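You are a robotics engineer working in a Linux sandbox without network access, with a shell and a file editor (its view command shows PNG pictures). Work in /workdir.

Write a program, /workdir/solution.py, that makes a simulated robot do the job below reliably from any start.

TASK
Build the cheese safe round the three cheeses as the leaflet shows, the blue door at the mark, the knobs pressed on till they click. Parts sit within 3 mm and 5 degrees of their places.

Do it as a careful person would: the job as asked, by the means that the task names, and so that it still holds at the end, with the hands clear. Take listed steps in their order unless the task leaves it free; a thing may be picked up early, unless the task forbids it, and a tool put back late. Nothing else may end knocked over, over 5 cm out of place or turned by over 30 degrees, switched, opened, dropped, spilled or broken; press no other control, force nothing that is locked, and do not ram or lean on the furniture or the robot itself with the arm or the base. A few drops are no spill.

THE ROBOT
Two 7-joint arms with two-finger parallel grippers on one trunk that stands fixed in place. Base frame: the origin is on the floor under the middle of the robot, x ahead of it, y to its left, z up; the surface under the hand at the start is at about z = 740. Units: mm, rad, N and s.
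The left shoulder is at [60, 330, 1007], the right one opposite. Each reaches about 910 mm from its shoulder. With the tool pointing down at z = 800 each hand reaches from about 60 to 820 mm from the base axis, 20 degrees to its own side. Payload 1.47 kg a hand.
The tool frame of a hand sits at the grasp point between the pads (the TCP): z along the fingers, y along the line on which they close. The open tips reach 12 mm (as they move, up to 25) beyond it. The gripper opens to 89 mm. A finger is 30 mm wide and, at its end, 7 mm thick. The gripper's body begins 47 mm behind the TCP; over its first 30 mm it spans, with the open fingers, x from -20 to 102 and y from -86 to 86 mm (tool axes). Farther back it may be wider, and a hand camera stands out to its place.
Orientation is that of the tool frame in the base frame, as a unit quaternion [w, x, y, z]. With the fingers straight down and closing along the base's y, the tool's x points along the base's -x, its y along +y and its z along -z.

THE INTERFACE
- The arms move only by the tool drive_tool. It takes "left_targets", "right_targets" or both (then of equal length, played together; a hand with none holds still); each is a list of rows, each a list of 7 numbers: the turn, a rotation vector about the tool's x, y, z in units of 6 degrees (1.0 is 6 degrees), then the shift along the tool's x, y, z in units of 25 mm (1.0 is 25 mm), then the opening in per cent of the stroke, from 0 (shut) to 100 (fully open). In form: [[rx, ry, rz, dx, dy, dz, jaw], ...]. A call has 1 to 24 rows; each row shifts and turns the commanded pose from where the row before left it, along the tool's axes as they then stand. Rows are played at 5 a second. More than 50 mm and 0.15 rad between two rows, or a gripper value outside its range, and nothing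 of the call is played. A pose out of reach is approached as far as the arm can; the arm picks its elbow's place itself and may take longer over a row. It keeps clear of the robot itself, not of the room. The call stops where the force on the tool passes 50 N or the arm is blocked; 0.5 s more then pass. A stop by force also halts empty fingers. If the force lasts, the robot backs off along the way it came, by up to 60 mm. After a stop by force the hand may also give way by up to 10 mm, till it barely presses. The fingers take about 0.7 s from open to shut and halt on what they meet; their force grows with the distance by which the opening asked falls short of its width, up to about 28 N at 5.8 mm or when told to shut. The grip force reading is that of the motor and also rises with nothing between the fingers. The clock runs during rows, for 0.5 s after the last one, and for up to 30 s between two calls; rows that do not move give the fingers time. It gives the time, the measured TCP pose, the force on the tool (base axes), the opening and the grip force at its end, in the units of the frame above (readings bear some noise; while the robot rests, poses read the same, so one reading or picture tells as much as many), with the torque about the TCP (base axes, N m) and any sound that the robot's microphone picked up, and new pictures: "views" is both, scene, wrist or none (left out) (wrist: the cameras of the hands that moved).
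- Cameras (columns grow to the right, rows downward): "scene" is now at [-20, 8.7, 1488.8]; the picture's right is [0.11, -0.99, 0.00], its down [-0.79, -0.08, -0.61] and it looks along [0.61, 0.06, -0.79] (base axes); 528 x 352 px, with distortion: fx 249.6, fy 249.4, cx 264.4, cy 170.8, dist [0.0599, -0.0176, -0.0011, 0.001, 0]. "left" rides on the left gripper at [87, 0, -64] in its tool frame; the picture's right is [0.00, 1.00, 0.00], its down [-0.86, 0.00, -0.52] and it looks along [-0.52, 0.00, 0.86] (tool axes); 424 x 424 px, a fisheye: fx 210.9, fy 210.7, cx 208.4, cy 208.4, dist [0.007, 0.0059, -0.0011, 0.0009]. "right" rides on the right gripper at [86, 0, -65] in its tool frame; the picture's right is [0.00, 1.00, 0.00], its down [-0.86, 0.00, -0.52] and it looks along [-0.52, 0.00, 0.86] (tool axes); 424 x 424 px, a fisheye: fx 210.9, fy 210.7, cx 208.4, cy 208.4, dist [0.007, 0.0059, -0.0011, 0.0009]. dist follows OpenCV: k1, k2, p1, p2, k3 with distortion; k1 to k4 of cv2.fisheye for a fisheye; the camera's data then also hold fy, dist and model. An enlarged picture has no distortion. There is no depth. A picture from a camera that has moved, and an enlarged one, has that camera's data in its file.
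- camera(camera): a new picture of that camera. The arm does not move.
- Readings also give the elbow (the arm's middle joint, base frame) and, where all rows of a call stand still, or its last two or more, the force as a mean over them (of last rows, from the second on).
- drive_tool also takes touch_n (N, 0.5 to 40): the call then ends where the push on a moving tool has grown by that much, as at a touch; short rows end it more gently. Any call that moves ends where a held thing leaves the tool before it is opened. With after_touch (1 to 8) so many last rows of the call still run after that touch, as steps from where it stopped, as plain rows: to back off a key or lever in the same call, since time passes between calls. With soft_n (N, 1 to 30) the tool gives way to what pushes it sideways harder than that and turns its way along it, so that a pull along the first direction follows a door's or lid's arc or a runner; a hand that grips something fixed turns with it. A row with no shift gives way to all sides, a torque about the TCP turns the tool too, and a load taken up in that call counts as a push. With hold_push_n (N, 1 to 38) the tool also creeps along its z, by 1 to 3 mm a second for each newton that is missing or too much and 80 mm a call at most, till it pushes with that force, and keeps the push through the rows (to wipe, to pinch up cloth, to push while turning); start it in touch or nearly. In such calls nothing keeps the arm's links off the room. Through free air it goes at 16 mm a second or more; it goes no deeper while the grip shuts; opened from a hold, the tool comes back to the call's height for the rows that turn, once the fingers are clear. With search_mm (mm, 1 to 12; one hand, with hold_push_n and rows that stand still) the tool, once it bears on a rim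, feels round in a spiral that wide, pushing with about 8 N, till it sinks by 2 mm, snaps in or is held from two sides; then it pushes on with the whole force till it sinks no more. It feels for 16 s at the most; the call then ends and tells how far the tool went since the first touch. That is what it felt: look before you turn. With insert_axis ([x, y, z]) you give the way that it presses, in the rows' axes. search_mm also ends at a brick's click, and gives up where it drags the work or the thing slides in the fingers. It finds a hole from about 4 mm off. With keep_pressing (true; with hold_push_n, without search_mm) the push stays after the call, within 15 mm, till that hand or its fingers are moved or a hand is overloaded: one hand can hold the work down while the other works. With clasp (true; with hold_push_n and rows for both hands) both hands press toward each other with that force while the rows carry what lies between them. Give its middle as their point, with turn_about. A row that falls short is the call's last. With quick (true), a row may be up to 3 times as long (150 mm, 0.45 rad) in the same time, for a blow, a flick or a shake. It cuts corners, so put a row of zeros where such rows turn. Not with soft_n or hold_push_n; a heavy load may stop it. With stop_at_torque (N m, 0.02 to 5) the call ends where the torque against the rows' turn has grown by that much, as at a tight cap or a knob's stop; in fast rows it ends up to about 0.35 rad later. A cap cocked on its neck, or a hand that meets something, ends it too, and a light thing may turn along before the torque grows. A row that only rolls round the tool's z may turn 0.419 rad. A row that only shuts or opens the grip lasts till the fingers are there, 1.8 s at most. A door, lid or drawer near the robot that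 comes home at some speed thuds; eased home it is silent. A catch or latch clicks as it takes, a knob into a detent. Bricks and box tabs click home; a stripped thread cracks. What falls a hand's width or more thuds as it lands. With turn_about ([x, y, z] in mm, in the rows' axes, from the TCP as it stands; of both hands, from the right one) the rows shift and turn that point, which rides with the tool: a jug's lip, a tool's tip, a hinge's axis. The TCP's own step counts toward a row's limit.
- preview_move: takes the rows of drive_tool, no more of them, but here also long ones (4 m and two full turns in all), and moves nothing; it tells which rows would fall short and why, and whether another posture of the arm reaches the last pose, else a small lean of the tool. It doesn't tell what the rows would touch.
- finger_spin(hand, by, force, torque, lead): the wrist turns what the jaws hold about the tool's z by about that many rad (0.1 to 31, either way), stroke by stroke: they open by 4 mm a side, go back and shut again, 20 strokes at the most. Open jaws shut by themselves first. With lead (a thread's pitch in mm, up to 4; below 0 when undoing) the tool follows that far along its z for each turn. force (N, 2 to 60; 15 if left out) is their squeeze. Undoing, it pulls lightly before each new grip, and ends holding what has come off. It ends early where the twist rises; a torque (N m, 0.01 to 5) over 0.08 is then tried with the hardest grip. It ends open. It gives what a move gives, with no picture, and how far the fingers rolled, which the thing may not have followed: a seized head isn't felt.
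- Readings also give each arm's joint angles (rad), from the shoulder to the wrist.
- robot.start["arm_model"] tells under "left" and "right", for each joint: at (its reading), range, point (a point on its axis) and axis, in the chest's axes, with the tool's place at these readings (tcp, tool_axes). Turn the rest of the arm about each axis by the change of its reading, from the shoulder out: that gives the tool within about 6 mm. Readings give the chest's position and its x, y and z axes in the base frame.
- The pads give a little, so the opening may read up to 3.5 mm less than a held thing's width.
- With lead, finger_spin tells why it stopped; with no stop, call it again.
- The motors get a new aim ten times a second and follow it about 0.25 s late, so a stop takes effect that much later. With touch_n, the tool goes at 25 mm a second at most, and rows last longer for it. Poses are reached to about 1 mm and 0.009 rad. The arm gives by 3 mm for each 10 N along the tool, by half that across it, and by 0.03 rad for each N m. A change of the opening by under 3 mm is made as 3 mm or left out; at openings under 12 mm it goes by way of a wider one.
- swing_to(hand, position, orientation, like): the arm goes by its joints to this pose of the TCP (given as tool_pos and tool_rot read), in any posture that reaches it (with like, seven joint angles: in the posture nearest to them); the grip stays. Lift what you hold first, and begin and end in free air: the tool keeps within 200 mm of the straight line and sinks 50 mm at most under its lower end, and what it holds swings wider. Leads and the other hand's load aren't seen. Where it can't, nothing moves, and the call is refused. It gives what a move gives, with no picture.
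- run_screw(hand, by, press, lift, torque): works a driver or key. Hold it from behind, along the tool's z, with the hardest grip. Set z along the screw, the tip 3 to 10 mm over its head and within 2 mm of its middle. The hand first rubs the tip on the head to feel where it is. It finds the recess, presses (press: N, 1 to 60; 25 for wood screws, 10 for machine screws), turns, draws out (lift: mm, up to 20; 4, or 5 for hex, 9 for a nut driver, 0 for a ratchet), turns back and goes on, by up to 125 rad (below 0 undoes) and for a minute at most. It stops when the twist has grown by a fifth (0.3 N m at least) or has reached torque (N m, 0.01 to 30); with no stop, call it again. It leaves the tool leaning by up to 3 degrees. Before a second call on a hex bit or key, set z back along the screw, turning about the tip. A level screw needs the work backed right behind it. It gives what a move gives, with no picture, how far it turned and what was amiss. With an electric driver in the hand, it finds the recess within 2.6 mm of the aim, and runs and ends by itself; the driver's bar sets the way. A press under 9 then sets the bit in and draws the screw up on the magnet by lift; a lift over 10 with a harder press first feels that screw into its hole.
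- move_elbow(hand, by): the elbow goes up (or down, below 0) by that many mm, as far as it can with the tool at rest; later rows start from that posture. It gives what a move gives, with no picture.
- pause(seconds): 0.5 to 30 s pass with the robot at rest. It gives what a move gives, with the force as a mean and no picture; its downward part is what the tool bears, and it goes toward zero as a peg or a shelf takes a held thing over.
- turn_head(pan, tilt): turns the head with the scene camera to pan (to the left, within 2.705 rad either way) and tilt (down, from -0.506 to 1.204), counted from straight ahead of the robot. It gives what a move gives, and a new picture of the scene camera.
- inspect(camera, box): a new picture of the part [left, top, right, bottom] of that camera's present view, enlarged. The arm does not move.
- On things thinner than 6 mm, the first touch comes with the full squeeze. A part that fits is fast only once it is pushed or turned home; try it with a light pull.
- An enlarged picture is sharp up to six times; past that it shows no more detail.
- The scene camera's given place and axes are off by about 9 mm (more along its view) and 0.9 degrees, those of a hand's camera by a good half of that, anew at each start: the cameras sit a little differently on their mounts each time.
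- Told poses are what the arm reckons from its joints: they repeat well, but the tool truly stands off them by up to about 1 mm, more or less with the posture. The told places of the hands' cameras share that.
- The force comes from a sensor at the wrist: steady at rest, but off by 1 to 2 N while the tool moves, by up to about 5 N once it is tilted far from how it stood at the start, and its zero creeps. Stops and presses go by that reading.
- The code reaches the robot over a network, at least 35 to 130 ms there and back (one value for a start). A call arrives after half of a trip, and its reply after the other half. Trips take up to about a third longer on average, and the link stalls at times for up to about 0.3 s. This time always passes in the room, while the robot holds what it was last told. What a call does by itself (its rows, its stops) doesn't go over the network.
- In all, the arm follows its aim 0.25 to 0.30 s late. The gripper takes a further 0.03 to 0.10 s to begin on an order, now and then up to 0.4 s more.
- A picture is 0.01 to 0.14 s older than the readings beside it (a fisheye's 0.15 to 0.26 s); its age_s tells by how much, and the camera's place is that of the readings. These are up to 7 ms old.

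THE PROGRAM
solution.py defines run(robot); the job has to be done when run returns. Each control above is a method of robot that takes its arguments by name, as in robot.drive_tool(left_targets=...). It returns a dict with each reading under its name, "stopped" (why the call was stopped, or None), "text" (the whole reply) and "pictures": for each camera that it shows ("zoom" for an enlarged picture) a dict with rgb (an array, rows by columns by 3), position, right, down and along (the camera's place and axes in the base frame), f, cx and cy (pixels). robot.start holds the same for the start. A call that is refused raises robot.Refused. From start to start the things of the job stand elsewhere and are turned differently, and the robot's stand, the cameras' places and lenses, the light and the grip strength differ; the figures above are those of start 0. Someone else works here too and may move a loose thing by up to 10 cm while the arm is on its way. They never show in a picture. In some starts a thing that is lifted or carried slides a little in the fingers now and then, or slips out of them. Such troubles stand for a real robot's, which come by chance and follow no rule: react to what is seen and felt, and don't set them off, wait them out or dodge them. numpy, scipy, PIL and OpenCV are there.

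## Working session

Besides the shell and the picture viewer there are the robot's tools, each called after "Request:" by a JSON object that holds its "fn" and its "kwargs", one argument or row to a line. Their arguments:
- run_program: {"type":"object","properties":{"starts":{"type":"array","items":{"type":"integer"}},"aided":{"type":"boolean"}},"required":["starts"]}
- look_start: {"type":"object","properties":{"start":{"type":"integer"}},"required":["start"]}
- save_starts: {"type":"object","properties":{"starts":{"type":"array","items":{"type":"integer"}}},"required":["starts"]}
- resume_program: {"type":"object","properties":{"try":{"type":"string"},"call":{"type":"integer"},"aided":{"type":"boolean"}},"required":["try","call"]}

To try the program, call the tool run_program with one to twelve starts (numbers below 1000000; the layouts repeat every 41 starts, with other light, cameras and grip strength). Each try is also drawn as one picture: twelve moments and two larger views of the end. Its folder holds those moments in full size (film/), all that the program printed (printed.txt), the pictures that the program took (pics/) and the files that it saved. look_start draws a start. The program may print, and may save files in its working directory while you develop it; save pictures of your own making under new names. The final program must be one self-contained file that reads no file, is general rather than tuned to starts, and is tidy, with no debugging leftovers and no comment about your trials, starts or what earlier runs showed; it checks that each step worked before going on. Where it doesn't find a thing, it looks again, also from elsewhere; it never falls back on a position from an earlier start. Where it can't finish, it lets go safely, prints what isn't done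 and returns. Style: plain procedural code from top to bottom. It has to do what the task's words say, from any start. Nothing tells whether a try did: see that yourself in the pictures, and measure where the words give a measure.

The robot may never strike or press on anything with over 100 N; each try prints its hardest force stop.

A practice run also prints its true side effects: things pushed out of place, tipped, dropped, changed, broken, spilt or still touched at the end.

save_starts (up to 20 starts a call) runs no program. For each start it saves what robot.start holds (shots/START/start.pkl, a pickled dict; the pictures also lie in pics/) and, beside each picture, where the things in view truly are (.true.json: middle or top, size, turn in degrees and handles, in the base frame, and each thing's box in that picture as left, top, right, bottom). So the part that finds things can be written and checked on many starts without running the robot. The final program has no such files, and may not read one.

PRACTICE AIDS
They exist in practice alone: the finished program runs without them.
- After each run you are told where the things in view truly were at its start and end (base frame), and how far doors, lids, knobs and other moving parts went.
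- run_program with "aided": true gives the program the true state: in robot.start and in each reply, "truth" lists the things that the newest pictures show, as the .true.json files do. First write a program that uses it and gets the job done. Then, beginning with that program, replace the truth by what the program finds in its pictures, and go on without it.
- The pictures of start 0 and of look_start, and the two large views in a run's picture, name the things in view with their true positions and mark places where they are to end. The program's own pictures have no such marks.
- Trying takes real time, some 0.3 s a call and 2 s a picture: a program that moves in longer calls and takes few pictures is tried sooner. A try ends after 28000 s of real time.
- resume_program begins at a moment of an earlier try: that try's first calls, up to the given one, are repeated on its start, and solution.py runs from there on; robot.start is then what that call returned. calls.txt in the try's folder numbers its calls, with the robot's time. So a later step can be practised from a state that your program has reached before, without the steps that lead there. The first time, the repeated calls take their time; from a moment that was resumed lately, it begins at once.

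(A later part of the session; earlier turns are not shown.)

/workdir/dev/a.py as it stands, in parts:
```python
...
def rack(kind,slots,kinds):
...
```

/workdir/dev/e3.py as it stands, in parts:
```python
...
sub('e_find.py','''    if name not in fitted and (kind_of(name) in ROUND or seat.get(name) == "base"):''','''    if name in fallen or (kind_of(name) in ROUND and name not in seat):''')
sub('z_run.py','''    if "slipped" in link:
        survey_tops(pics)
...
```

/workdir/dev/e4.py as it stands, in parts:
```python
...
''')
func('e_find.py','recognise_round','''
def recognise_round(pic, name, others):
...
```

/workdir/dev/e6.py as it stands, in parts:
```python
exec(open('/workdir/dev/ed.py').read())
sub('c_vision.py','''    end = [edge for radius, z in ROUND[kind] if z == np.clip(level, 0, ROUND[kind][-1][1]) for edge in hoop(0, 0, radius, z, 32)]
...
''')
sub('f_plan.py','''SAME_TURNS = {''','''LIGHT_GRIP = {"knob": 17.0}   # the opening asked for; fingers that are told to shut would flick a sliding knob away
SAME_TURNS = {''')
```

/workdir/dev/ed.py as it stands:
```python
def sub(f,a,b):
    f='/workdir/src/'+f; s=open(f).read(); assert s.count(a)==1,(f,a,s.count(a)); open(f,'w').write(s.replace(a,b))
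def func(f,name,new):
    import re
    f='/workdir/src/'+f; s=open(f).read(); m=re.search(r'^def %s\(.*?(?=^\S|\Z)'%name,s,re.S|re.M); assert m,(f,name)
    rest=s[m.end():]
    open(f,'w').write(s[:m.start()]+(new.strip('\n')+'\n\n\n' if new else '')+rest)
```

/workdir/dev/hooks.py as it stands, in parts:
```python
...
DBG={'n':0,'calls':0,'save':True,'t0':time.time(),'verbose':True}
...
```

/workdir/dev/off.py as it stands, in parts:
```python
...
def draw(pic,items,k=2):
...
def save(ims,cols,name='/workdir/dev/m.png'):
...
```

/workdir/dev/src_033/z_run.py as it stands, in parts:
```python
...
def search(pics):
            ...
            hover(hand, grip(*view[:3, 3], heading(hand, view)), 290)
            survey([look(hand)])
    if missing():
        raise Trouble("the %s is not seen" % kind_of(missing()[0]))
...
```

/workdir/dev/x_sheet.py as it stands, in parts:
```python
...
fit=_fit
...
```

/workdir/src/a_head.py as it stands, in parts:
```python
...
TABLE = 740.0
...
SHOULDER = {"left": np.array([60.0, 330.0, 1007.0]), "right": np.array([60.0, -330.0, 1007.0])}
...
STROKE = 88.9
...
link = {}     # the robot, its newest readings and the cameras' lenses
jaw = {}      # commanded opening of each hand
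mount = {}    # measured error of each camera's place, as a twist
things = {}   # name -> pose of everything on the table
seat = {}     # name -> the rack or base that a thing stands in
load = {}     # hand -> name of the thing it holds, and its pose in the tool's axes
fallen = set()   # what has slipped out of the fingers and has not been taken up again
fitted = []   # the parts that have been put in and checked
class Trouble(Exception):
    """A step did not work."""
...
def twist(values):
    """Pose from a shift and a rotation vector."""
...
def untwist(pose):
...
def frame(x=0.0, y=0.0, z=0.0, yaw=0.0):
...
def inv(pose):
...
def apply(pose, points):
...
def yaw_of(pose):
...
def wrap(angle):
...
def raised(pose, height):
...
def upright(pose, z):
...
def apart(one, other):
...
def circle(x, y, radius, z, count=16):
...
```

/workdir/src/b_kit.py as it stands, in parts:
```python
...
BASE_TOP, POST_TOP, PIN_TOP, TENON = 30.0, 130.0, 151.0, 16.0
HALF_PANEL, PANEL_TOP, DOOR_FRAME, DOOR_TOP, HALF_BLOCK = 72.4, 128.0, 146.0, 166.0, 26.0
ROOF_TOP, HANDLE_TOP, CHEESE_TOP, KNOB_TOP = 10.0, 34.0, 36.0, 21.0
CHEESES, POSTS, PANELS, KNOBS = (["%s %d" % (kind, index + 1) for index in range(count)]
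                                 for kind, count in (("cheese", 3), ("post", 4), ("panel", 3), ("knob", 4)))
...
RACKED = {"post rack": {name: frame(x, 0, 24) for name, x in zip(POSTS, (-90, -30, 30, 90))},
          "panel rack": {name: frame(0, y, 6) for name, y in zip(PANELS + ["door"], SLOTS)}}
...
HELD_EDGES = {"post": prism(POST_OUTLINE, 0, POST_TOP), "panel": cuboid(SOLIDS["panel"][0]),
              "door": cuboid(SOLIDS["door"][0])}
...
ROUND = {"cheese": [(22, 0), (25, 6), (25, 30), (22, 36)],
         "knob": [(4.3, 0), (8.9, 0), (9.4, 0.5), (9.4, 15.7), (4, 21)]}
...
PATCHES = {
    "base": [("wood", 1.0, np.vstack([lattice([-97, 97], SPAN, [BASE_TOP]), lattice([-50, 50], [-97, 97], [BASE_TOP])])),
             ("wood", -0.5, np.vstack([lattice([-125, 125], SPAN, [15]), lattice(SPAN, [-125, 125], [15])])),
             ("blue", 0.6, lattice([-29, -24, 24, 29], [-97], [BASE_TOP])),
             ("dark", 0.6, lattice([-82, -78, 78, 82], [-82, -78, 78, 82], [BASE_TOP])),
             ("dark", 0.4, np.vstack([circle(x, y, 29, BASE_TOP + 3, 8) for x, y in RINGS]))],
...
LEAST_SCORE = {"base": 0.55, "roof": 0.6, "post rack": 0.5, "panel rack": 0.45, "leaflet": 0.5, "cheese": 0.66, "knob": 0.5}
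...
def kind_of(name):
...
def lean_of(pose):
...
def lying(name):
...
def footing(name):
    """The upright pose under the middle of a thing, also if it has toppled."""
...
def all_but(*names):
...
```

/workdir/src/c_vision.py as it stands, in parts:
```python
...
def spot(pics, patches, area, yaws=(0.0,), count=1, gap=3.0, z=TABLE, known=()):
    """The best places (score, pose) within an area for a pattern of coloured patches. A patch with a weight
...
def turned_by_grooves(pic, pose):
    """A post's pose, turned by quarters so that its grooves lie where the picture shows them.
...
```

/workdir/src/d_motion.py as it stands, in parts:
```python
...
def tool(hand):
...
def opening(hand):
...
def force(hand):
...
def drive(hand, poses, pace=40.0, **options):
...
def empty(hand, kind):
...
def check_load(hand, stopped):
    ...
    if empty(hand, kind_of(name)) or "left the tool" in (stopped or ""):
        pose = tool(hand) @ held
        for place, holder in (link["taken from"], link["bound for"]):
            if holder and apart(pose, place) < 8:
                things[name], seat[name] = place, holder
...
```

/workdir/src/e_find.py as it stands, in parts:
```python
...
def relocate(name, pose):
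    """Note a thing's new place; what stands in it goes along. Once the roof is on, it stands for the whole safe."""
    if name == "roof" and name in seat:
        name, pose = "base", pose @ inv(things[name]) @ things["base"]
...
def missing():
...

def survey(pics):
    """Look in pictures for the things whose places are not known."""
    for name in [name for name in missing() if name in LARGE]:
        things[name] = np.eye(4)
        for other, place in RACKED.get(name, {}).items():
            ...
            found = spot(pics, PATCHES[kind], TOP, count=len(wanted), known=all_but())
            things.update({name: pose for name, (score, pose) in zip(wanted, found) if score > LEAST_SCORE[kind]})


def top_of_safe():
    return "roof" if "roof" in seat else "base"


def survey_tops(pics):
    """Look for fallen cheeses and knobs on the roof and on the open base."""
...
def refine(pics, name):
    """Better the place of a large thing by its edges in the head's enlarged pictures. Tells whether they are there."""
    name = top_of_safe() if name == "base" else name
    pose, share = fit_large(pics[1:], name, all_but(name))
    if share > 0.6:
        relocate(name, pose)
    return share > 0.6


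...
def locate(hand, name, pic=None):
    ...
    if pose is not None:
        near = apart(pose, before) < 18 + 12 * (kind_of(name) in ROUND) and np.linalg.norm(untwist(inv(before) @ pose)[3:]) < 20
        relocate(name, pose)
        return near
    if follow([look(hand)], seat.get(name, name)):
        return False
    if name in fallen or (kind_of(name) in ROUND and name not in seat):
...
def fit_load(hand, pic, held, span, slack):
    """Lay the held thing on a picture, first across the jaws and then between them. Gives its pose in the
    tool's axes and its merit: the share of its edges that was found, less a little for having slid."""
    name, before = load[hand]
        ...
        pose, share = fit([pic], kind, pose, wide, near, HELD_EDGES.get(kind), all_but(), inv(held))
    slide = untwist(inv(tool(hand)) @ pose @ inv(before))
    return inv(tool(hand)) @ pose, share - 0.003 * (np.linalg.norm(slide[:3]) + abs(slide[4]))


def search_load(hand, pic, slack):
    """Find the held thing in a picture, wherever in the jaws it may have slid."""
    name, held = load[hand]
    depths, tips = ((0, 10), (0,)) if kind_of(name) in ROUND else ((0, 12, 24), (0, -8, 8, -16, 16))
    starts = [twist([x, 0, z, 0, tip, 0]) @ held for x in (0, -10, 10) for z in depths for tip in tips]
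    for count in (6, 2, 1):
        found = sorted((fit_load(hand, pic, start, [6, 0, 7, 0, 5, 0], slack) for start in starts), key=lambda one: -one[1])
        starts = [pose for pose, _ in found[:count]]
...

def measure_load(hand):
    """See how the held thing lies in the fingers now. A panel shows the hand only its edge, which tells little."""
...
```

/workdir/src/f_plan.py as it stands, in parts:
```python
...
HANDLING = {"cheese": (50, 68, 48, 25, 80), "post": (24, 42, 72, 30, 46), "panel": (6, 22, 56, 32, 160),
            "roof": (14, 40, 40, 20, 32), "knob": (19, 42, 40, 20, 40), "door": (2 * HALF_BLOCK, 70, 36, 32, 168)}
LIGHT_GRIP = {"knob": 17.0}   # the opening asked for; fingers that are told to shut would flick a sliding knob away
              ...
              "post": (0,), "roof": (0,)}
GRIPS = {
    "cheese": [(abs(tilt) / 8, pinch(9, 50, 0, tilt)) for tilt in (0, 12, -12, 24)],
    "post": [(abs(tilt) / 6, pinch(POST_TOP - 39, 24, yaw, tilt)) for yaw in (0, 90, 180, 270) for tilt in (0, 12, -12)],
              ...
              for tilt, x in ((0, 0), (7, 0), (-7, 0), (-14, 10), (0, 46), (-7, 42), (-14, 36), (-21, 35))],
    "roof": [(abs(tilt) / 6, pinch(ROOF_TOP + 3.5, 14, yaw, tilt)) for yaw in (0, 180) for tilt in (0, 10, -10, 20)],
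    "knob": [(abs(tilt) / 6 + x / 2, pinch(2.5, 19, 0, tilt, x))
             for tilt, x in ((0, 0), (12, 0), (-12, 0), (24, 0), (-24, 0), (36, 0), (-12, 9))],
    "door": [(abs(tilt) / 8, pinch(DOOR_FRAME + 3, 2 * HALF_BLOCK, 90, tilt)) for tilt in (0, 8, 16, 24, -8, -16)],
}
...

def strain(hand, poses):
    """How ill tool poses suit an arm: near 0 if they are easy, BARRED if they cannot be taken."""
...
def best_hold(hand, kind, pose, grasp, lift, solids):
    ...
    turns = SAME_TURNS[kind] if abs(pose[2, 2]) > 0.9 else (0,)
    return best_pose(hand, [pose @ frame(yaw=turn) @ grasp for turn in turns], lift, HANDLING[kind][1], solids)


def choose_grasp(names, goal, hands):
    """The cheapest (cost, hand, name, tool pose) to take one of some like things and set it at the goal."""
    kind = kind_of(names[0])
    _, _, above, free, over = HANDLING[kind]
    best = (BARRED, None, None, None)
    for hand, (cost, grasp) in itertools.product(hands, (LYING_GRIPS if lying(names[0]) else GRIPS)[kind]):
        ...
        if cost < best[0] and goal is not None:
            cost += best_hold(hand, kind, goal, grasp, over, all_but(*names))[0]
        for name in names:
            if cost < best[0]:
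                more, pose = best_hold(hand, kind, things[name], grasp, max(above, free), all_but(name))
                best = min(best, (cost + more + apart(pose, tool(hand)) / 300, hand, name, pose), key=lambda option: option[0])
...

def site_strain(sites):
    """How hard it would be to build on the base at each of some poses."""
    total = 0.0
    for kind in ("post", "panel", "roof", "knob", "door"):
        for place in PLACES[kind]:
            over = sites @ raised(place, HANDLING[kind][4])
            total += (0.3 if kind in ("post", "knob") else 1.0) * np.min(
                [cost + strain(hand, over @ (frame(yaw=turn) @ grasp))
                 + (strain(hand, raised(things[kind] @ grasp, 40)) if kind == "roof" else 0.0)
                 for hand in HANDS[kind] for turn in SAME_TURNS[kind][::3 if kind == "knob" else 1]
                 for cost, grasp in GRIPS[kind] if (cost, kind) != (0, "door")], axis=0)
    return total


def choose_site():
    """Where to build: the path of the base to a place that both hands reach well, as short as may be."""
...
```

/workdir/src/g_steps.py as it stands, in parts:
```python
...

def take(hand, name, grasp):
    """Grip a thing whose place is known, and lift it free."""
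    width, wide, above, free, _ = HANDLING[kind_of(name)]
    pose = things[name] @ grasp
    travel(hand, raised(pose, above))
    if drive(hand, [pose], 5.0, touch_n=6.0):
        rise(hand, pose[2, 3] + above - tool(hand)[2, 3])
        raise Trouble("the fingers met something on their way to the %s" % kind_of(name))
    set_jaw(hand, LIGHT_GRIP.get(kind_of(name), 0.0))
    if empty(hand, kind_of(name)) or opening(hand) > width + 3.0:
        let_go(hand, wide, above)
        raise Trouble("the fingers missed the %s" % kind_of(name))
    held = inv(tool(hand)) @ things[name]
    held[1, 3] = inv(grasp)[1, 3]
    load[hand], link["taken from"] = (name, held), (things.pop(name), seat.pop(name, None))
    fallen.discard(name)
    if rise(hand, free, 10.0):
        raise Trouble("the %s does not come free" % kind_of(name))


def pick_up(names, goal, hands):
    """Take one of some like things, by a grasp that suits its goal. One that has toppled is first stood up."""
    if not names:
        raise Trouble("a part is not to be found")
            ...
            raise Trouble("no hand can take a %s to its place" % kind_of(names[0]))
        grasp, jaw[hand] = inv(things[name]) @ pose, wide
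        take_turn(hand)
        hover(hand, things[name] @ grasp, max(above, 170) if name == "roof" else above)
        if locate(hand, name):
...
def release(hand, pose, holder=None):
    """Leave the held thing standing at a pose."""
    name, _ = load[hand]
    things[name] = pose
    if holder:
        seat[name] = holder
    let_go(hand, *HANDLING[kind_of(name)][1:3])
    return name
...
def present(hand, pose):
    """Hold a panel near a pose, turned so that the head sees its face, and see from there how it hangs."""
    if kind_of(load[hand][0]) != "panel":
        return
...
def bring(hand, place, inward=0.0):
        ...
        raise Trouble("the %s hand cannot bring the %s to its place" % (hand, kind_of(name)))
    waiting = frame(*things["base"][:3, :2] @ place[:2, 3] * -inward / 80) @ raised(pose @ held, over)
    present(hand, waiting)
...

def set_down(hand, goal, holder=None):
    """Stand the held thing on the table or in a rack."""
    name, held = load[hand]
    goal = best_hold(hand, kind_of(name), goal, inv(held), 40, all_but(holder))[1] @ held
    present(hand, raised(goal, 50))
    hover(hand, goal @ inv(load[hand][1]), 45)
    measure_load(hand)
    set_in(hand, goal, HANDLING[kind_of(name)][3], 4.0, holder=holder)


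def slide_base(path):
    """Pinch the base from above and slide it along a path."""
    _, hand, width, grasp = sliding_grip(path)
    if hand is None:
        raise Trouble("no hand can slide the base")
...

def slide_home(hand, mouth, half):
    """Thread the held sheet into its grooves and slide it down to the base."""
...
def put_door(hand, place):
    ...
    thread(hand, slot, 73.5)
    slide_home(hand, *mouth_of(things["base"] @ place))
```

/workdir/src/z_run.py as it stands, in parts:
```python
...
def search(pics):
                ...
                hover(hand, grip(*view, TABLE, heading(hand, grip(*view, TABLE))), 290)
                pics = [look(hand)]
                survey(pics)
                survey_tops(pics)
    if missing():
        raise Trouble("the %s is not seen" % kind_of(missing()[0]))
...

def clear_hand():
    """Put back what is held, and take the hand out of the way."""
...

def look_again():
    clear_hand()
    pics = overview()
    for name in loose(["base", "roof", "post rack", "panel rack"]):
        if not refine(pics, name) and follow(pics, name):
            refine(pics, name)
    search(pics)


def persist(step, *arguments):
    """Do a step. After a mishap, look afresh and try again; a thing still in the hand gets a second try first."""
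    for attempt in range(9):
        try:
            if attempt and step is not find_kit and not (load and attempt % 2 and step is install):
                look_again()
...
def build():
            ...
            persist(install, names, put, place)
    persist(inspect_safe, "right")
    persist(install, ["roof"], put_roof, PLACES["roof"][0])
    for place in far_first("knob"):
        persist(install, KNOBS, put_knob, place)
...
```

```bash
cd /workdir; cat > /tmp/e.py <<'EOF'
exec(open('/workdir/dev/ed.py').read())
# --- door by its faces
sub('f_plan.py','"door": (2 * HALF_BLOCK, 70, 36, 32, 168)}','"door": (14, 32, 54, 32, 168)}')
sub('f_plan.py','''    "door": [(abs(tilt) / 8, pinch(DOOR_FRAME + 3, 2 * HALF_BLOCK, 90, tilt)) for tilt in (0, 8, 16, 24, -8, -16)],''',
'''    "door": [(abs(tilt) / 6 + (36 - depth) / 2, pinch(DOOR_TOP - depth, 14, 0, tilt))
             for depth in (36, 29) for tilt in (0, 8, -8, 16, 24)]
    + [(16 + abs(tilt) / 8, pinch(DOOR_FRAME + 2, 2 * HALF_BLOCK, 90, tilt)) for tilt in (0, 8, 16, 24, -8, -16)],''')
sub('f_plan.py','pinch(9, 50, 0, tilt)) for tilt in (0, 12, -12, 24)]','pinch(6, 50, 0, tilt)) for tilt in (0, 12, -12, 24)]')
sub('f_plan.py','pinch(ROOF_TOP + 3.5, 14, yaw, tilt)','pinch(ROOF_TOP + 1.5, 14, yaw, tilt)')
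sub('f_plan.py','''GRIPS = {
    "cheese": [(abs(tilt) / 8''','''
# Grasps as (cost, tool pose). Deep ones come cheapest, since a thing may slide in the fingers.
GRIPS = {
    "cheese": [(abs(tilt) / 8''')
sub('f_plan.py','''def strain(hand, poses):''','''def by_ends(kind, grasp):
    return kind == "door" and abs(grasp[0, 1]) > 0.7


def handling(kind, grasp):
    """A door that stands too far off to be taken by its faces is taken by the ends of its block, with wider jaws."""
    return (2 * HALF_BLOCK, 70, 36) + HANDLING[kind][3:] if by_ends(kind, grasp) else HANDLING[kind]


def strain(hand, poses):''')
sub('f_plan.py','for turn in turns], lift, HANDLING[kind][1], solids)','for turn in turns], lift, handling(kind, grasp)[1], solids)')
sub('f_plan.py','''    _, _, above, free, over = HANDLING[kind]
    best = (BARRED, None, None, None)''','''    free, over = HANDLING[kind][3:]
    best = (BARRED, None, None, None)''')
sub('f_plan.py','''best_hold(hand, kind, goal, grasp, over, all_but(*names))[0]''','''best_hold(hand, kind, raised(goal, shortfall(kind, grasp)), grasp, over - shortfall(kind, grasp), all_but(*names))[0]''')
sub('f_plan.py','grasp, max(above, free), all_but(name))','grasp, free + 6, all_but(name))')
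open('/tmp/ok','w').write('1')
EOF
python /tmp/e.py; grep -n "HANDLING" src/*.py
```

```text
src/d_motion.py:88:    return opening(hand) < max(HANDLING[kind][0] - 4.5, jaw[hand] + 0.9)
src/f_plan.py:11:HANDLING = {"cheese": (50, 68, 48, 25, 80), "post": (24, 42, 72, 30, 46), "panel": (6, 22, 56, 32, 160),
src/f_plan.py:65:    return (2 * HALF_BLOCK, 70, 36) + HANDLING[kind][3:] if by_ends(kind, grasp) else HANDLING[kind]
src/f_plan.py:95:    free, over = HANDLING[kind][3:]
src/f_plan.py:158:            over = sites @ raised(place, HANDLING[kind][4])
src/g_steps.py:18:    width, wide, above, free, _ = HANDLING[kind_of(name)]
src/g_steps.py:40:    _, wide, above, _, _ = HANDLING[kind_of(names[0])]
src/g_steps.py:62:    width, wide = HANDLING[kind][:2]
src/g_steps.py:88:    let_go(hand, *HANDLING[kind_of(name)][1:3])
src/g_steps.py:152:    over = HANDLING[kind_of(name)][4]
src/g_steps.py:179:    set_in(hand, goal, HANDLING[kind_of(name)][3], 4.0, holder=holder)
```

```bash
cd /workdir; cat > /tmp/e.py <<'EOF'
exec(open('/workdir/dev/ed.py').read())
sub('f_plan.py','"door": (14, 32, 54, 32, 168)}','"door": (14, 32, 48, 32, 168)}')
sub('f_plan.py','"panel": (6, 22, 56, 32, 160)','"panel": (6, 22, 52, 32, 160)')
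func('f_plan.py','choose_grasp','''
def best_delivery(hand, names, goal, grasp):
    """The cheapest (cost, tool pose) to set one of some like things at its goal. With the door, the fingers may meet the roof."""
    kind = kind_of(names[0])
    return best_hold(hand, kind, goal, grasp, HANDLING[kind][4], all_but(*names, *["roof"] * (kind == "door")))


def choose_grasp(names, goal, hands):
    """The cheapest (cost, hand, name, tool pose) to take one of some like things and set it at the goal."""
    kind, best = kind_of(names[0]), (BARRED, None, None, None)
    for hand, (cost, grasp) in itertools.product(hands, (LYING_GRIPS if lying(names[0]) else GRIPS)[kind]):
        cost, grasp = cost + 2.0 * (hand != link["at work"]), inv(things[names[0]]) @ footing(names[0]) @ grasp
        if cost < best[0] and goal is not None:
            cost += best_delivery(hand, names, goal, grasp)[0]
        for name in names:
            if cost < best[0]:
                more, pose = best_hold(hand, kind, things[name], grasp, handling(kind, grasp)[2], all_but(name))
                best = min(best, (cost + more + apart(pose, tool(hand)) / 300, hand, name, pose), key=lambda option: option[0])
    return best
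''')
func('f_plan.py','site_strain','''
def site_strain(sites):
    """How hard it would be to build on the base at each of some poses."""
    total = 0.0
    for kind in ("post", "panel", "roof", "knob", "door"):
        for place in PLACES[kind]:
            over, costs = sites @ raised(place, HANDLING[kind][4]), []
            for hand, (cost, grasp) in itertools.product(HANDS[kind], GRIPS[kind]):
                grasps = np.array([frame(yaw=turn) @ grasp for turn in SAME_TURNS[kind][::3 if kind == "knob" else 1]])
                if kind in things:
                    cost += strain(hand, raised(things[kind] @ grasps, handling(kind, grasp)[2])).min()
                costs += [cost + strain(hand, over @ turned) for turned in grasps]
            total += (0.3 if kind in ("post", "knob") else 1.0) * np.min(costs, axis=0)
    return total
''')
# --- taking
func('g_steps.py','take','''
def take(hand, name, grasp):
    """Grip a thing whose place is known, and lift it free."""
    width, wide, above, free, _ = handling(kind_of(name), grasp)
    pose = things[name] @ grasp
    travel(hand, raised(pose, above))
    if drive(hand, [pose], 5.0, touch_n=6.0):
        early = tool(hand)[2, 3] - pose[2, 3]
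        rise(hand, above - early if early > 6 else 2.5)
        if early > 6:
            raise Trouble("the fingers met something on their way to the %s" % kind_of(name))
    set_jaw(hand, LIGHT_GRIP.get(kind_of(name), 0.0))
    if empty(hand, kind_of(name)) or opening(hand) > width + 3.0:
        let_go(hand, wide, above)
        raise Trouble("the fingers missed the %s" % kind_of(name))
    held = inv(tool(hand)) @ things[name]
    held[1, 3] = inv(grasp)[1, 3]
    load[hand], link["taken from"] = (name, held), (things.pop(name), seat.pop(name, None))
    link.setdefault(("home", name), link["taken from"])
    fallen.discard(name)
    if rise(hand, free, 10.0):
        raise Trouble("the %s does not come free" % kind_of(name))
''')
sub('g_steps.py','''    _, wide, above, _, _ = HANDLING[kind_of(names[0])]
''','')
sub('g_steps.py','''        grasp, jaw[hand] = inv(things[name]) @ pose, wide
        take_turn(hand)
''','''        grasp = inv(things[name]) @ pose
        jaw[hand], above = handling(kind_of(name), grasp)[1:3]
        take_turn(hand)
''')
sub('g_steps.py','''    name, _ = load[hand]
    things[name] = pose
    if holder:
        seat[name] = holder
    let_go(hand, *HANDLING[kind_of(name)][1:3])''','''    name, held = load[hand]
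    things[name] = pose
    if holder:
        seat[name] = holder
    let_go(hand, *handling(kind_of(name), inv(held))[1:3])''')
sub('g_steps.py','''    """Hold a panel near a pose, turned so that the head sees its face, and see from there how it hangs."""
    if kind_of(load[hand][0]) != "panel":''','''    """Hold a sheet near a pose, turned so that the head sees its face, and see from there how it hangs."""
    if not edge_on(hand):''')
sub('g_steps.py','''    over = HANDLING[kind_of(name)][4]
    cost, pose = best_hold(hand, kind_of(name), things["base"] @ place, inv(held), over, all_but())
''','''    cost, pose = best_delivery(hand, [name], things["base"] @ place, inv(held))
''')
sub('g_steps.py','raised(pose @ held, over)','raised(pose @ held, HANDLING[kind_of(name)][4])')
func('g_steps.py','set_down','''
def set_down(hand, goal, holder=None):
    """Stand the held thing on the table or in its rack."""
    name, held = load[hand]
    goal = best_hold(hand, kind_of(name), goal, inv(held), 40, all_but(holder))[1] @ held
    present(hand, raised(goal, 60))
    hover(hand, goal @ inv(load[hand][1]), 45)
    measure_load(hand)
    if holder != "panel rack":
        return set_in(hand, goal, HANDLING[kind_of(name)][3], 4.0, holder=holder)
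    thread(hand, raised(goal, 22), 73.5)
    lower(hand, goal, 8.0)
    return release(hand, goal, holder)
''')
func('g_steps.py','slide_home','''
def lowest(hand):
    return apply(tool(hand), hand_points(opening(hand)))[:, 2].min()


def slide_home(hand, mouth, half):
    """Thread the held sheet into its grooves and slide it down to the base, or till the fingers reach the roof."""
    thread(hand, mouth, half)
    goal, held = mouth @ frame(z=-POST_TOP), load[hand][1]
    drive(hand, [raised(mouth, -8) @ inv(held)], 4.0)
    short = max(POST_TOP + ROOF_TOP + (tool(hand) @ held)[2, 3] - lowest(hand), 0.0) * ("roof" in fitted)
    if force(hand)[2] - link["hanging"] > 3.0 or not -3.0 < lower(hand, goal, 12.0) - short < 6.0:
        raise Trouble("the %s does not go down its grooves" % kind_of(load[hand][0]))
    name = release(hand, goal, "base")
    if recognise(look(hand), name) is None:
        raise Trouble("the %s does not stand in its grooves" % kind_of(name))
''')
sub('g_steps.py','''    slide_home(hand, *mouth_of(things["base"] @ place))
''','''    slide_home(hand, *mouth_of(things["base"] @ place))
    set_jaw(hand, 0.0)
    rise(hand, things["door"][2, 3] + DOOR_TOP - 5.0 - lowest(hand), 4.0, touch_n=6.0)
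    proud = lowest(hand) - things["door"][2, 3] - DOOR_TOP
    rise(hand, 40.0)
    if abs(proud) > 3.5:
        raise Trouble("the door does not stand on the base")
''')
# --- finding
func('e_find.py','measure_load','''
def edge_on(hand):
    """Whether the hand holds a sheet by its faces, so that its camera sees only the edge, which tells little."""
    name, held = load[hand]
    return kind_of(name) in ("panel", "door") and not by_ends(name, inv(held))


def measure_load(hand):
    """See how the held thing lies in the fingers now."""
    name, held = load[hand]
    pic = look(hand, corners_of(carried(), 12))
    if edge_on(hand):
        load[hand] = name, fit_load(hand, pic, held, [0] * 6, [0.5, 1, 0, 0.5, 0, 0.7])[0]
    else:
        search_load(hand, pic, [2, 1, 2, 0.5, 2, 0.7])
    link["hanging"] = force(hand)[2]
''')
sub('e_find.py','''    slide = untwist(inv(tool(hand)) @ pose @ inv(before))
    return inv(tool(hand)) @ pose, share - 0.003 * (np.linalg.norm(slide[:3]) + abs(slide[4]))''',
'''    slide = untwist(inv(tool(hand)) @ pose @ inv(before))
    way = tool(hand)[:3, :3] @ slide[:3]
    return inv(tool(hand)) @ pose, share - 0.003 * (abs(way[2]) + 3 * np.hypot(*way[:2]) + abs(slide[4]))''')
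sub('e_find.py','less a little for having slid."""','less a little for having slid,\n    most of all sideways."""')
sub('e_find.py','return "roof" if "roof" in seat else "base"','return "roof" if "roof" in fitted else "base"')
sub('e_find.py','if name == "roof" and name in seat:','if name == "roof" and name in fitted:')
EOF
python /tmp/e.py; cat > dev/p.py <<'EOF'
exec(open('/workdir/dev/off.py').read())
link['now']={}; link['at work']='right'
for h in SHOULDER:
    P=park_pose(h); link['now'][h+'_tool_pos']=P[:3,3]; link['now'][h+'_tool_rot']=np.roll(Rotation.from_matrix(P[:3,:3]).as_quat(),1); link['now'][h+'_gripper_width']=88
L=pickle.load(open('/workdir/dev/layouts.pkl','rb'))
def desc(c,h,n,pose):
    if h is None: return 'NONE'
    g=inv(things[n])@pose
    return f"{c:.0f}/t{np.degrees(np.arccos(min(1,-g[2,2]))):.0f}/z{g[2,3]:.0f}"+('/ENDS' if by_ends(n,g) else '')
for s in (map(int,sys.argv[1:]) if sys.argv[1:] else sorted(L)):
    things.clear(); seat.clear(); fitted.clear(); things.update(L[s][0]); seat.update(L[s][1]); link['edge']=L[s][2]; t=time.time(); link['at work']='right'
    b=things['base']; path=choose_site(); t=time.time()-t; site=path[-1]; bl=in_the_way(path)
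    g=sliding_grip(path) if len(path)>1 else (0,None,None)
    out=f"{s} site {site[:2,3].round()} yaw {yaw_of(site):.0f} turn {wrap(yaw_of(site)-yaw_of(b)):.0f} strain {site_strain(site[None])[0]:.1f} slide {g[0]:.1f} {g[1]} {g[2]} blk {len(bl)} {t:.0f}s |"
    things['base']=site
    for n in CHEESES+KNOBS: things.pop(n)
    for n,p in zip(POSTS,PLACES['post']): things[n]=site@p; seat[n]='base'
    link['at work']='left'; todo=list(PANELS)
    for p in sorted(PLACES['panel'],key=lambda place:-apart(site@place,frame(*SHOULDER['left']))):
        r=choose_grasp(todo,site@p,('left',)); out+=' '+desc(*r)
        if r[1]: todo.remove(r[2]); things[r[2]]=site@p
    link['at work']='right'; r=choose_grasp(['roof'],site@PLACES['roof'][0],('right',)); out+=' roof '+desc(*r); things['roof']=site@PLACES['roof'][0]
    for n,p in zip(KNOBS,PLACES['knob']): things[n]=site@p
    link['at work']='left'; out+=' door '+desc(*choose_grasp(['door'],site@PLACES['door'][0],('left',)))
    print(out,flush=True)
EOF
(python dev/p.py 0 1 2 3 4 5 6 7 8 9 > /tmp/a.txt 2>&1 & python dev/p.py 10 11 12 13 14 15 16 17 18 19 > /tmp/b.txt 2>&1; wait); cat /tmp/a.txt /tmp/b.txt
```

```text
0 site [530. -70.] yaw 90 turn -15 strain 14.1 slide 2.1 right 7 blk 4 1s | 8/t7/z116 5/t0/z115 14/t7/z116 roof 4/t0/z36 door 10/t24/z159
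1 site [550.  90.] yaw -172 turn 0 strain 1.3 slide 0.0 right 27 blk 2 3s | 4/t0/z123 4/t0/z115 12/t7/z116 roof 2/t0/z36 door 2/t0/z155
2 site [520. 130.] yaw -165 turn 13 strain 1.3 slide 0.6 right 27 blk 3 9s | 4/t0/z123 4/t0/z115 13/t7/z116 roof 3/t0/z36 door 2/t0/z155
3 site [490. -10.] yaw -98 turn 0 strain 1.0 slide 0.0 right 27 blk 2 7s | 4/t0/z123 4/t0/z115 12/t7/z116 roof 3/t0/z36 door 3/t0/z155
4 site [570.   0.] yaw -180 turn -98 strain 29.8 slide 2.2 left 27 blk 4 1s | 12/t14/z126 6/t7/z116 15/t7/z116 roof 5/t0/z36 door 21/t16/z173/ENDS
5 site [480. -30.] yaw -180 turn -2 strain 1.0 slide 0.0 right 27 blk 4 2s | 5/t0/z123 5/t0/z115 13/t7/z116 roof 3/t0/z36 door 3/t0/z155
6 site [530.  60.] yaw 172 turn 0 strain 3.9 slide 0.0 right 27 blk 4 5s | 4/t0/z123 5/t0/z115 13/t7/z116 roof 3/t0/z36 door 5/t0/z155
7 site [540.  70.] yaw -90 turn 49 strain 19.3 slide 1.8 right 27 blk 4 5s | 5/t0/z123 5/t0/z115 15/t7/z116 roof 3/t0/z36 door 21/t16/z173/ENDS
8 site [550. 100.] yaw 165 turn -20 strain 2.6 slide 0.0 right 27 blk 3 9s | 4/t0/z123 5/t0/z115 13/t0/z123 roof 2/t0/z36 door 4/t8/z157
9 site [600.  10.] yaw 75 turn 34 strain 22.9 slide 2.9 right 7 blk 4 2s | 6/t7/z116 5/t0/z115 14/t7/z116 roof 3/t0/z36 door 22/t24/z174/ENDS
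10 site [512.  94.] yaw 88 turn 0 strain 1.5 slide 0.0 None None blk 3 2s | 4/t0/z123 4/t0/z115 12/t7/z116 roof 3/t0/z36 door 2/t0/z155
11 site [480. -40.] yaw -180 turn -9 strain 5.3 slide 0.0 right 27 blk 5 3s | 5/t0/z123 5/t0/z115 13/t7/z116 roof 2/t0/z36 door 6/t8/z157
12 site [530.  60.] yaw -180 turn -9 strain 8.5 slide 2.0 left 27 blk 4 3s | 4/t0/z123 5/t0/z115 14/t7/z116 roof 5/t10/z39 door 8/t16/z158
13 site [500.   0.] yaw -94 turn 0 strain 1.9 slide 0.1 right 27 blk 5 3s | 5/t0/z123 5/t0/z115 13/t7/z116 roof 3/t0/z36 door 4/t0/z155
14 site [500. -10.] yaw -86 turn 0 strain 6.5 slide 0.0 right 27 blk 4 3s | 5/t0/z123 5/t0/z115 13/t7/z116 roof 3/t0/z36 door 9/t16/z158
15 site [530.  40.] yaw -78 turn 0 strain 1.6 slide 0.0 right 27 blk 4 4s | 4/t0/z123 5/t0/z115 12/t7/z116 roof 2/t0/z36 door 3/t0/z155
16 site [500.  94.] yaw 97 turn 0 strain 1.4 slide 0.0 None None blk 3 3s | 4/t0/z123 4/t0/z115 12/t7/z116 roof 3/t0/z36 door 2/t0/z155
17 site [480. -30.] yaw -180 turn -9 strain 1.0 slide 0.0 right 27 blk 3 3s | 4/t0/z123 5/t0/z115 13/t7/z116 roof 2/t0/z36 door 2/t0/z155
18 site [540.  50.] yaw -79 turn 0 strain 1.3 slide 0.0 right 27 blk 2 5s | 5/t0/z123 5/t0/z115 12/t7/z116 roof 3/t0/z36 door 3/t0/z155
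19 site [510.  20.] yaw -6 turn 0 strain 1.4 slide 0.0 right 27 blk 2 4s | 4/t0/z123 5/t0/z115 13/t7/z116 roof 3/t0/z36 door 2/t0/z155
```

```bash
cd /workdir; cat > /tmp/e.py <<'EOF'
exec(open('/workdir/dev/ed.py').read())
sub('d_motion.py','''        pose = tool(hand) @ held
        for place, holder in (link["taken from"], link["bound for"]):
            if holder and apart(pose, place) < 8:''','''        link["fell"] = tool(hand) @ held
        for place, holder in (link["taken from"], link["bound for"]):
            if holder and name != "roof" and apart(link["fell"], place) < 8:''')
sub('e_find.py','''    name = top_of_safe() if name == "base" else name
    pose, share = fit_large(pics[1:], name, all_but(name))
    if share > 0.6:
        relocate(name, pose)
    return share > 0.6
''','''    pose, share = fit_large(pics[1:], name, all_but(name))
    if share > 0.6:
        relocate(name, pose)
''')
sub('e_find.py','''enlarged pictures. Tells whether they are there."""''','''enlarged pictures."""''')
sub('e_find.py','''def survey_tops(pics):''','''def survey_roof(pics):
    """Look for the fallen roof near where it fell: on the table, and on the posts."""
    if "roof" in fallen and "roof" not in things:
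        (x, y), yaws = link["fell"][:2, 3], yaw_of(link["fell"]) + np.arange(-45, 46, 3)
        score, pose = max((spot(pics, PATCHES["roof"], (x - 180, x + 180, y - 180, y + 180), yaws, z=z)[0]
                           for z in (TABLE, TABLE + BASE_TOP + POST_TOP + 10)), key=lambda found: found[0])
        if score > 0.5:
            things["roof"] = pose


def survey_tops(pics):''')
sub('e_find.py','''    """Look in pictures for the things whose places are not known."""
''','''    """Look in pictures for the things whose places are not known."""
    survey_roof(pics)
''')
sub('e_find.py','''if score > LEAST_SCORE[kind]})
''','''if score > LEAST_SCORE[kind]})
    survey_tops(pics)
''')
func('e_find.py','recognise','''
def recognise_fallen_roof(pic, others):
    """Measure the roof where it may lie flat, on the tips of the pins, or askew on something."""
    level = upright(things["roof"], TABLE + (BASE_TOP + POST_TOP) * (things["roof"][2, 3] > TABLE + 100))
    starts = [level, raised(level, PIN_TOP - POST_TOP)] + [level @ twist([0, 0, 11, x, y, 0]) for x, y, _ in circle(0, 0, 7, 0, 8)]
    for span in (16, 5):
        found = sorted((fit([pic], "roof", start, [span, span, 0, 0, 0, span / 3], [span, span, 6, 3, 3, 2], others=others)
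                        for start in starts), key=lambda one: -one[1])
        starts = [pose for pose, _ in found[:3]]
    return starts[0] if found[0][1] > 0.6 else None


def recognise_racked(pic, name, others):
    """Measure a post or sheet in its rack. A sheet may lean to either side of its slot."""
    kind, place = kind_of(name), things[seat[name]] @ RACKED[seat[name]][name]
    if kind == "post":
        pose, share = fit([pic], kind, place, [3, 3, 0, 0, 0, 2], others=others)
        return turned_by_grooves(pic, pose) if share > 0.4 else None
    found = [fit([pic], kind, place @ twist([0, 0, 0, lean, 0, 0]), [1, 4, 0, 0, 0, 2], others=others) for lean in (0, 2.7, -2.7)]
    pose, share = max(found, key=lambda one: one[1] - 0.02 * lean_of(one[0]))
    return pose if share > 0.55 else None


def recognise(pic, name):
    """Measure a thing close to where it is thought to be. Gives its pose, or None."""
    kind, others = kind_of(name), all_but(name) + carried()
    if kind in ROUND:
        return recognise_round(pic, name, others)
    if name == "roof" and name in fallen:
        return recognise_fallen_roof(pic, others)
    if seat.get(name) in RACKED:
        return recognise_racked(pic, name, others)
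    if kind in HELD_EDGES:
        pose, share = fit([pic], kind, things[name], [3, 3, 0, 0, 0, 3], edges=HELD_EDGES[kind], others=others)
    else:
        pose, share = fit_large([pic], name, others)
    return pose if share > 0.55 else None
''')
sub('e_find.py','''        near = apart(pose, before) < 18 + 12 * (kind_of(name) in ROUND) and np.linalg.norm(untwist(inv(before) @ pose)[3:]) < 20
''','''        turned = np.linalg.norm(untwist(inv(before) @ pose)[3:])
        near = apart(pose, before) < 18 + 12 * (kind_of(name) in ROUND) and turned < 20
''')
sub('e_find.py','''    if follow([look(hand)], seat.get(name, name)):
        return False''','''    if not (name == "roof" and name in fallen) and follow([look(hand)], seat.get(name, name)):
        return False''')
sub('z_run.py','''    survey(pics)
    survey_tops(pics)
    x, y''','''    survey(pics)
    x, y''')
sub('z_run.py','''                pics = [look(hand)]
                survey(pics)
                survey_tops(pics)
''','''                survey([look(hand)])
''')
func('z_run.py','clear_hand','''
def install_roof():
    if not load and "roof" in things and things["roof"][2, 3] < TABLE + 100:
        inspect_safe("right")
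    install(["roof"], put_roof, PLACES["roof"][0])


def clear_hand():
    """Put away what is held, and take the hand out of the way."""
    hand = link["at work"]
    if hand in load:
        name, _ = load[hand]
        if kind_of(name) in ROUND:
            set_down(hand, free_place(hand, name, tool(hand), [things["base"]]))
        else:
            set_down(hand, *link["home", name])
    park(hand)
''')
func('z_run.py','look_again','''
def look_again():
    """See from the head whether the large things are still in their places, and find what is missing."""
    clear_hand()
    pics = overview()
    for name in loose(["base", "roof", "post rack", "panel rack"]):
        shown = top_of_safe() if name == "base" else name
        if name not in fallen and fit_large(pics[1:], shown, all_but(shown))[1] < 0.6 and follow(pics, name):
            refine(pics, shown)
    search(pics)
''')
sub('z_run.py','(load and attempt % 2 and step is install)','(load and attempt % 2 and step is not place_base)')
sub('z_run.py','''    persist(inspect_safe, "right")
    persist(install, ["roof"], put_roof, PLACES["roof"][0])
''','''    persist(install_roof)
''')
EOF
python /tmp/e.py; dev/build.sh dev; grep -n "link\[\"home\|home" src/*.py | head; python - <<'EOF'
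import sys; sys.argv=['x']
exec(open('/workdir/dev/off.py').read())
for f in ('033_start19/held119','033_start19/held131','038_start15/held025'):
    pic,hand,name,before,T,th,m=pickle.load(open(f'/workdir/runs/{f}.pkl','rb'))
    pic['soft']=cv2.GaussianBlur(np.asarray(pic["rgb"], np.float32), (0, 0), 0.7)
    things.clear(); things.update(th); mount.update(m); link['now']={hand+'_tool_pos':T[:3,3],hand+'_tool_rot':np.roll(Rotation.from_matrix(T[:3,:3]).as_quat(),1)}
    load[hand]=name,before
    search_load(hand,pic,[2,.5,2,.3,2,.3]); print(f,untwist(load[hand][1]@inv(before)))
    ims=globals().setdefault('ims',[]); ims.append(draw(pic,[(kind_of(name),T@load[hand][1],HELD_EDGES[kind_of(name)])],1))
save(ims,3)
EOF
```

```text
1915 solution.py
src/g_steps.py:33:    link.setdefault(("home", name), link["taken from"])
src/g_steps.py:284:def slide_home(hand, mouth, half):
src/g_steps.py:304:    slide_home(hand, mouth, half)
src/g_steps.py:364:    slide_home(hand, *mouth_of(things["base"] @ place))
src/z_run.py:79:            set_down(hand, *link["home", name])
033_start19/held119 [ 2.35  0.52  2.84  0.32 -0.11  0.01]
033_start19/held131 [ 0.28 -0.34  0.13 -0.03 -0.09  0.02]
038_start15/held025 [-1.58  0.03  1.12  0.17  1.28 -0.09]
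```

```bash
cd /workdir; cat > dev/inject.py <<'EOF'

# ---- drop injection (dev only)
PLAN=[]
def layout():
    L=pickle.load(open('/workdir/dev/layouts.pkl','rb')); b=[t for t in link['robot'].start['truth'] if 'base' in t['name']][0]
    return min(L,key=lambda s:np.linalg.norm(L[s][0]['base'][:2,3]-b['centre'][:2])+abs(wrap(yaw_of(L[s][0]['base'])-b['yaw'])))
def truths(kind):
    r=_call2("turn_head",pan=0.0,tilt=0.85)
    return [(np.round(t['centre']).astype(int).tolist(),t['tilt']) for t in r.get('truth',[]) if kind in t['name'] and (kind!='cheese' or 'round' in t['name'])]
_call2=call
def call(command,**a):
    hand=link['at work']; key=hand+'_targets'
    if command=='drive_tool' and PLAN and hand in load and key in a and kind_of(load[hand][0])==PLAN[0][0]:
        kind,where,dist,height=PLAN[0]; names=[f.name for f in traceback.extract_stack()]
        if where in names and any(n.startswith('put_') for n in names):
            p=tool(hand); goal=link['bound for'][0]; rows=a[key]
            for i,r in enumerate(rows):
                p=p@twist(np.r_[np.array(r[3:6])*25,np.array(r[:3])*6]); q=p@load[hand][1]
                if apart(q,goal)<dist and q[2,3]>TABLE+height:
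                    PLAN.pop(0); wide=(opening(hand)+9)/STROKE*100
                    a=dict(a); a.pop('touch_n',None); a[key]=rows[:i]+[r[:6]+[wide]]+[[0]*6+[wide]]*2+[[0]*6+[r[6]]]*4
                    print('@@ inject',kind,where,dist,height,'at',q[:3,3].round(),'goal',goal[:3,3].round(),'base',things['base'][:2,3].round())
                    DBG['dropped']=kind; break
    return _call2(command,**a)
_la=look_again
def look_again():
    k=DBG.pop('dropped',None)
    if k: clear_hand(); print('@@ truth',k,truths(k))
    _la(); print('@@ found',[(n,things[n][:3,3].round().tolist()) for n in sorted(fallen) if n in things])
_wake=wake
def wake(robot):
    _wake(robot); PLAN[:]=PLANS.get(layout(),[]); print('@@ layout',layout(),PLAN)
EOF
cat > dev/x_inj.py <<'EOF'
K=lambda w,d,h:('knob',w,d,h); R=lambda w,d,h=0:('roof',w,d,h); C=lambda w,d,h=0:('cheese',w,d,h)
PLANS={1:[R('travel',8),K('travel',400,150),K('travel',30,150)],
 2:[C('travel',10),R('travel',30),K('settle',9,0),K('travel',400,190)],
 3:[R('travel',55),K('travel',8,150),K('travel',60,150)],
 5:[C('travel',50),R('travel',90),K('travel',400,100),K('lower',9,0)],
 10:[R('travel',130),K('travel',45,150),K('travel',400,190)],
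 16:[R('travel',190,150),K('travel',400,190),K('travel',20,150)],
 18:[C('travel',200),R('settle',8),K('travel',400,190),K('travel',8,150)],
 19:[K('travel',70,150),K('settle',9,0),K('travel',400,190)]}
EOF
cat dev/inject.py dev/x_inj.py > dev/x.py; dev/build.sh dev/x.py
```

```text
1956 solution.py
```

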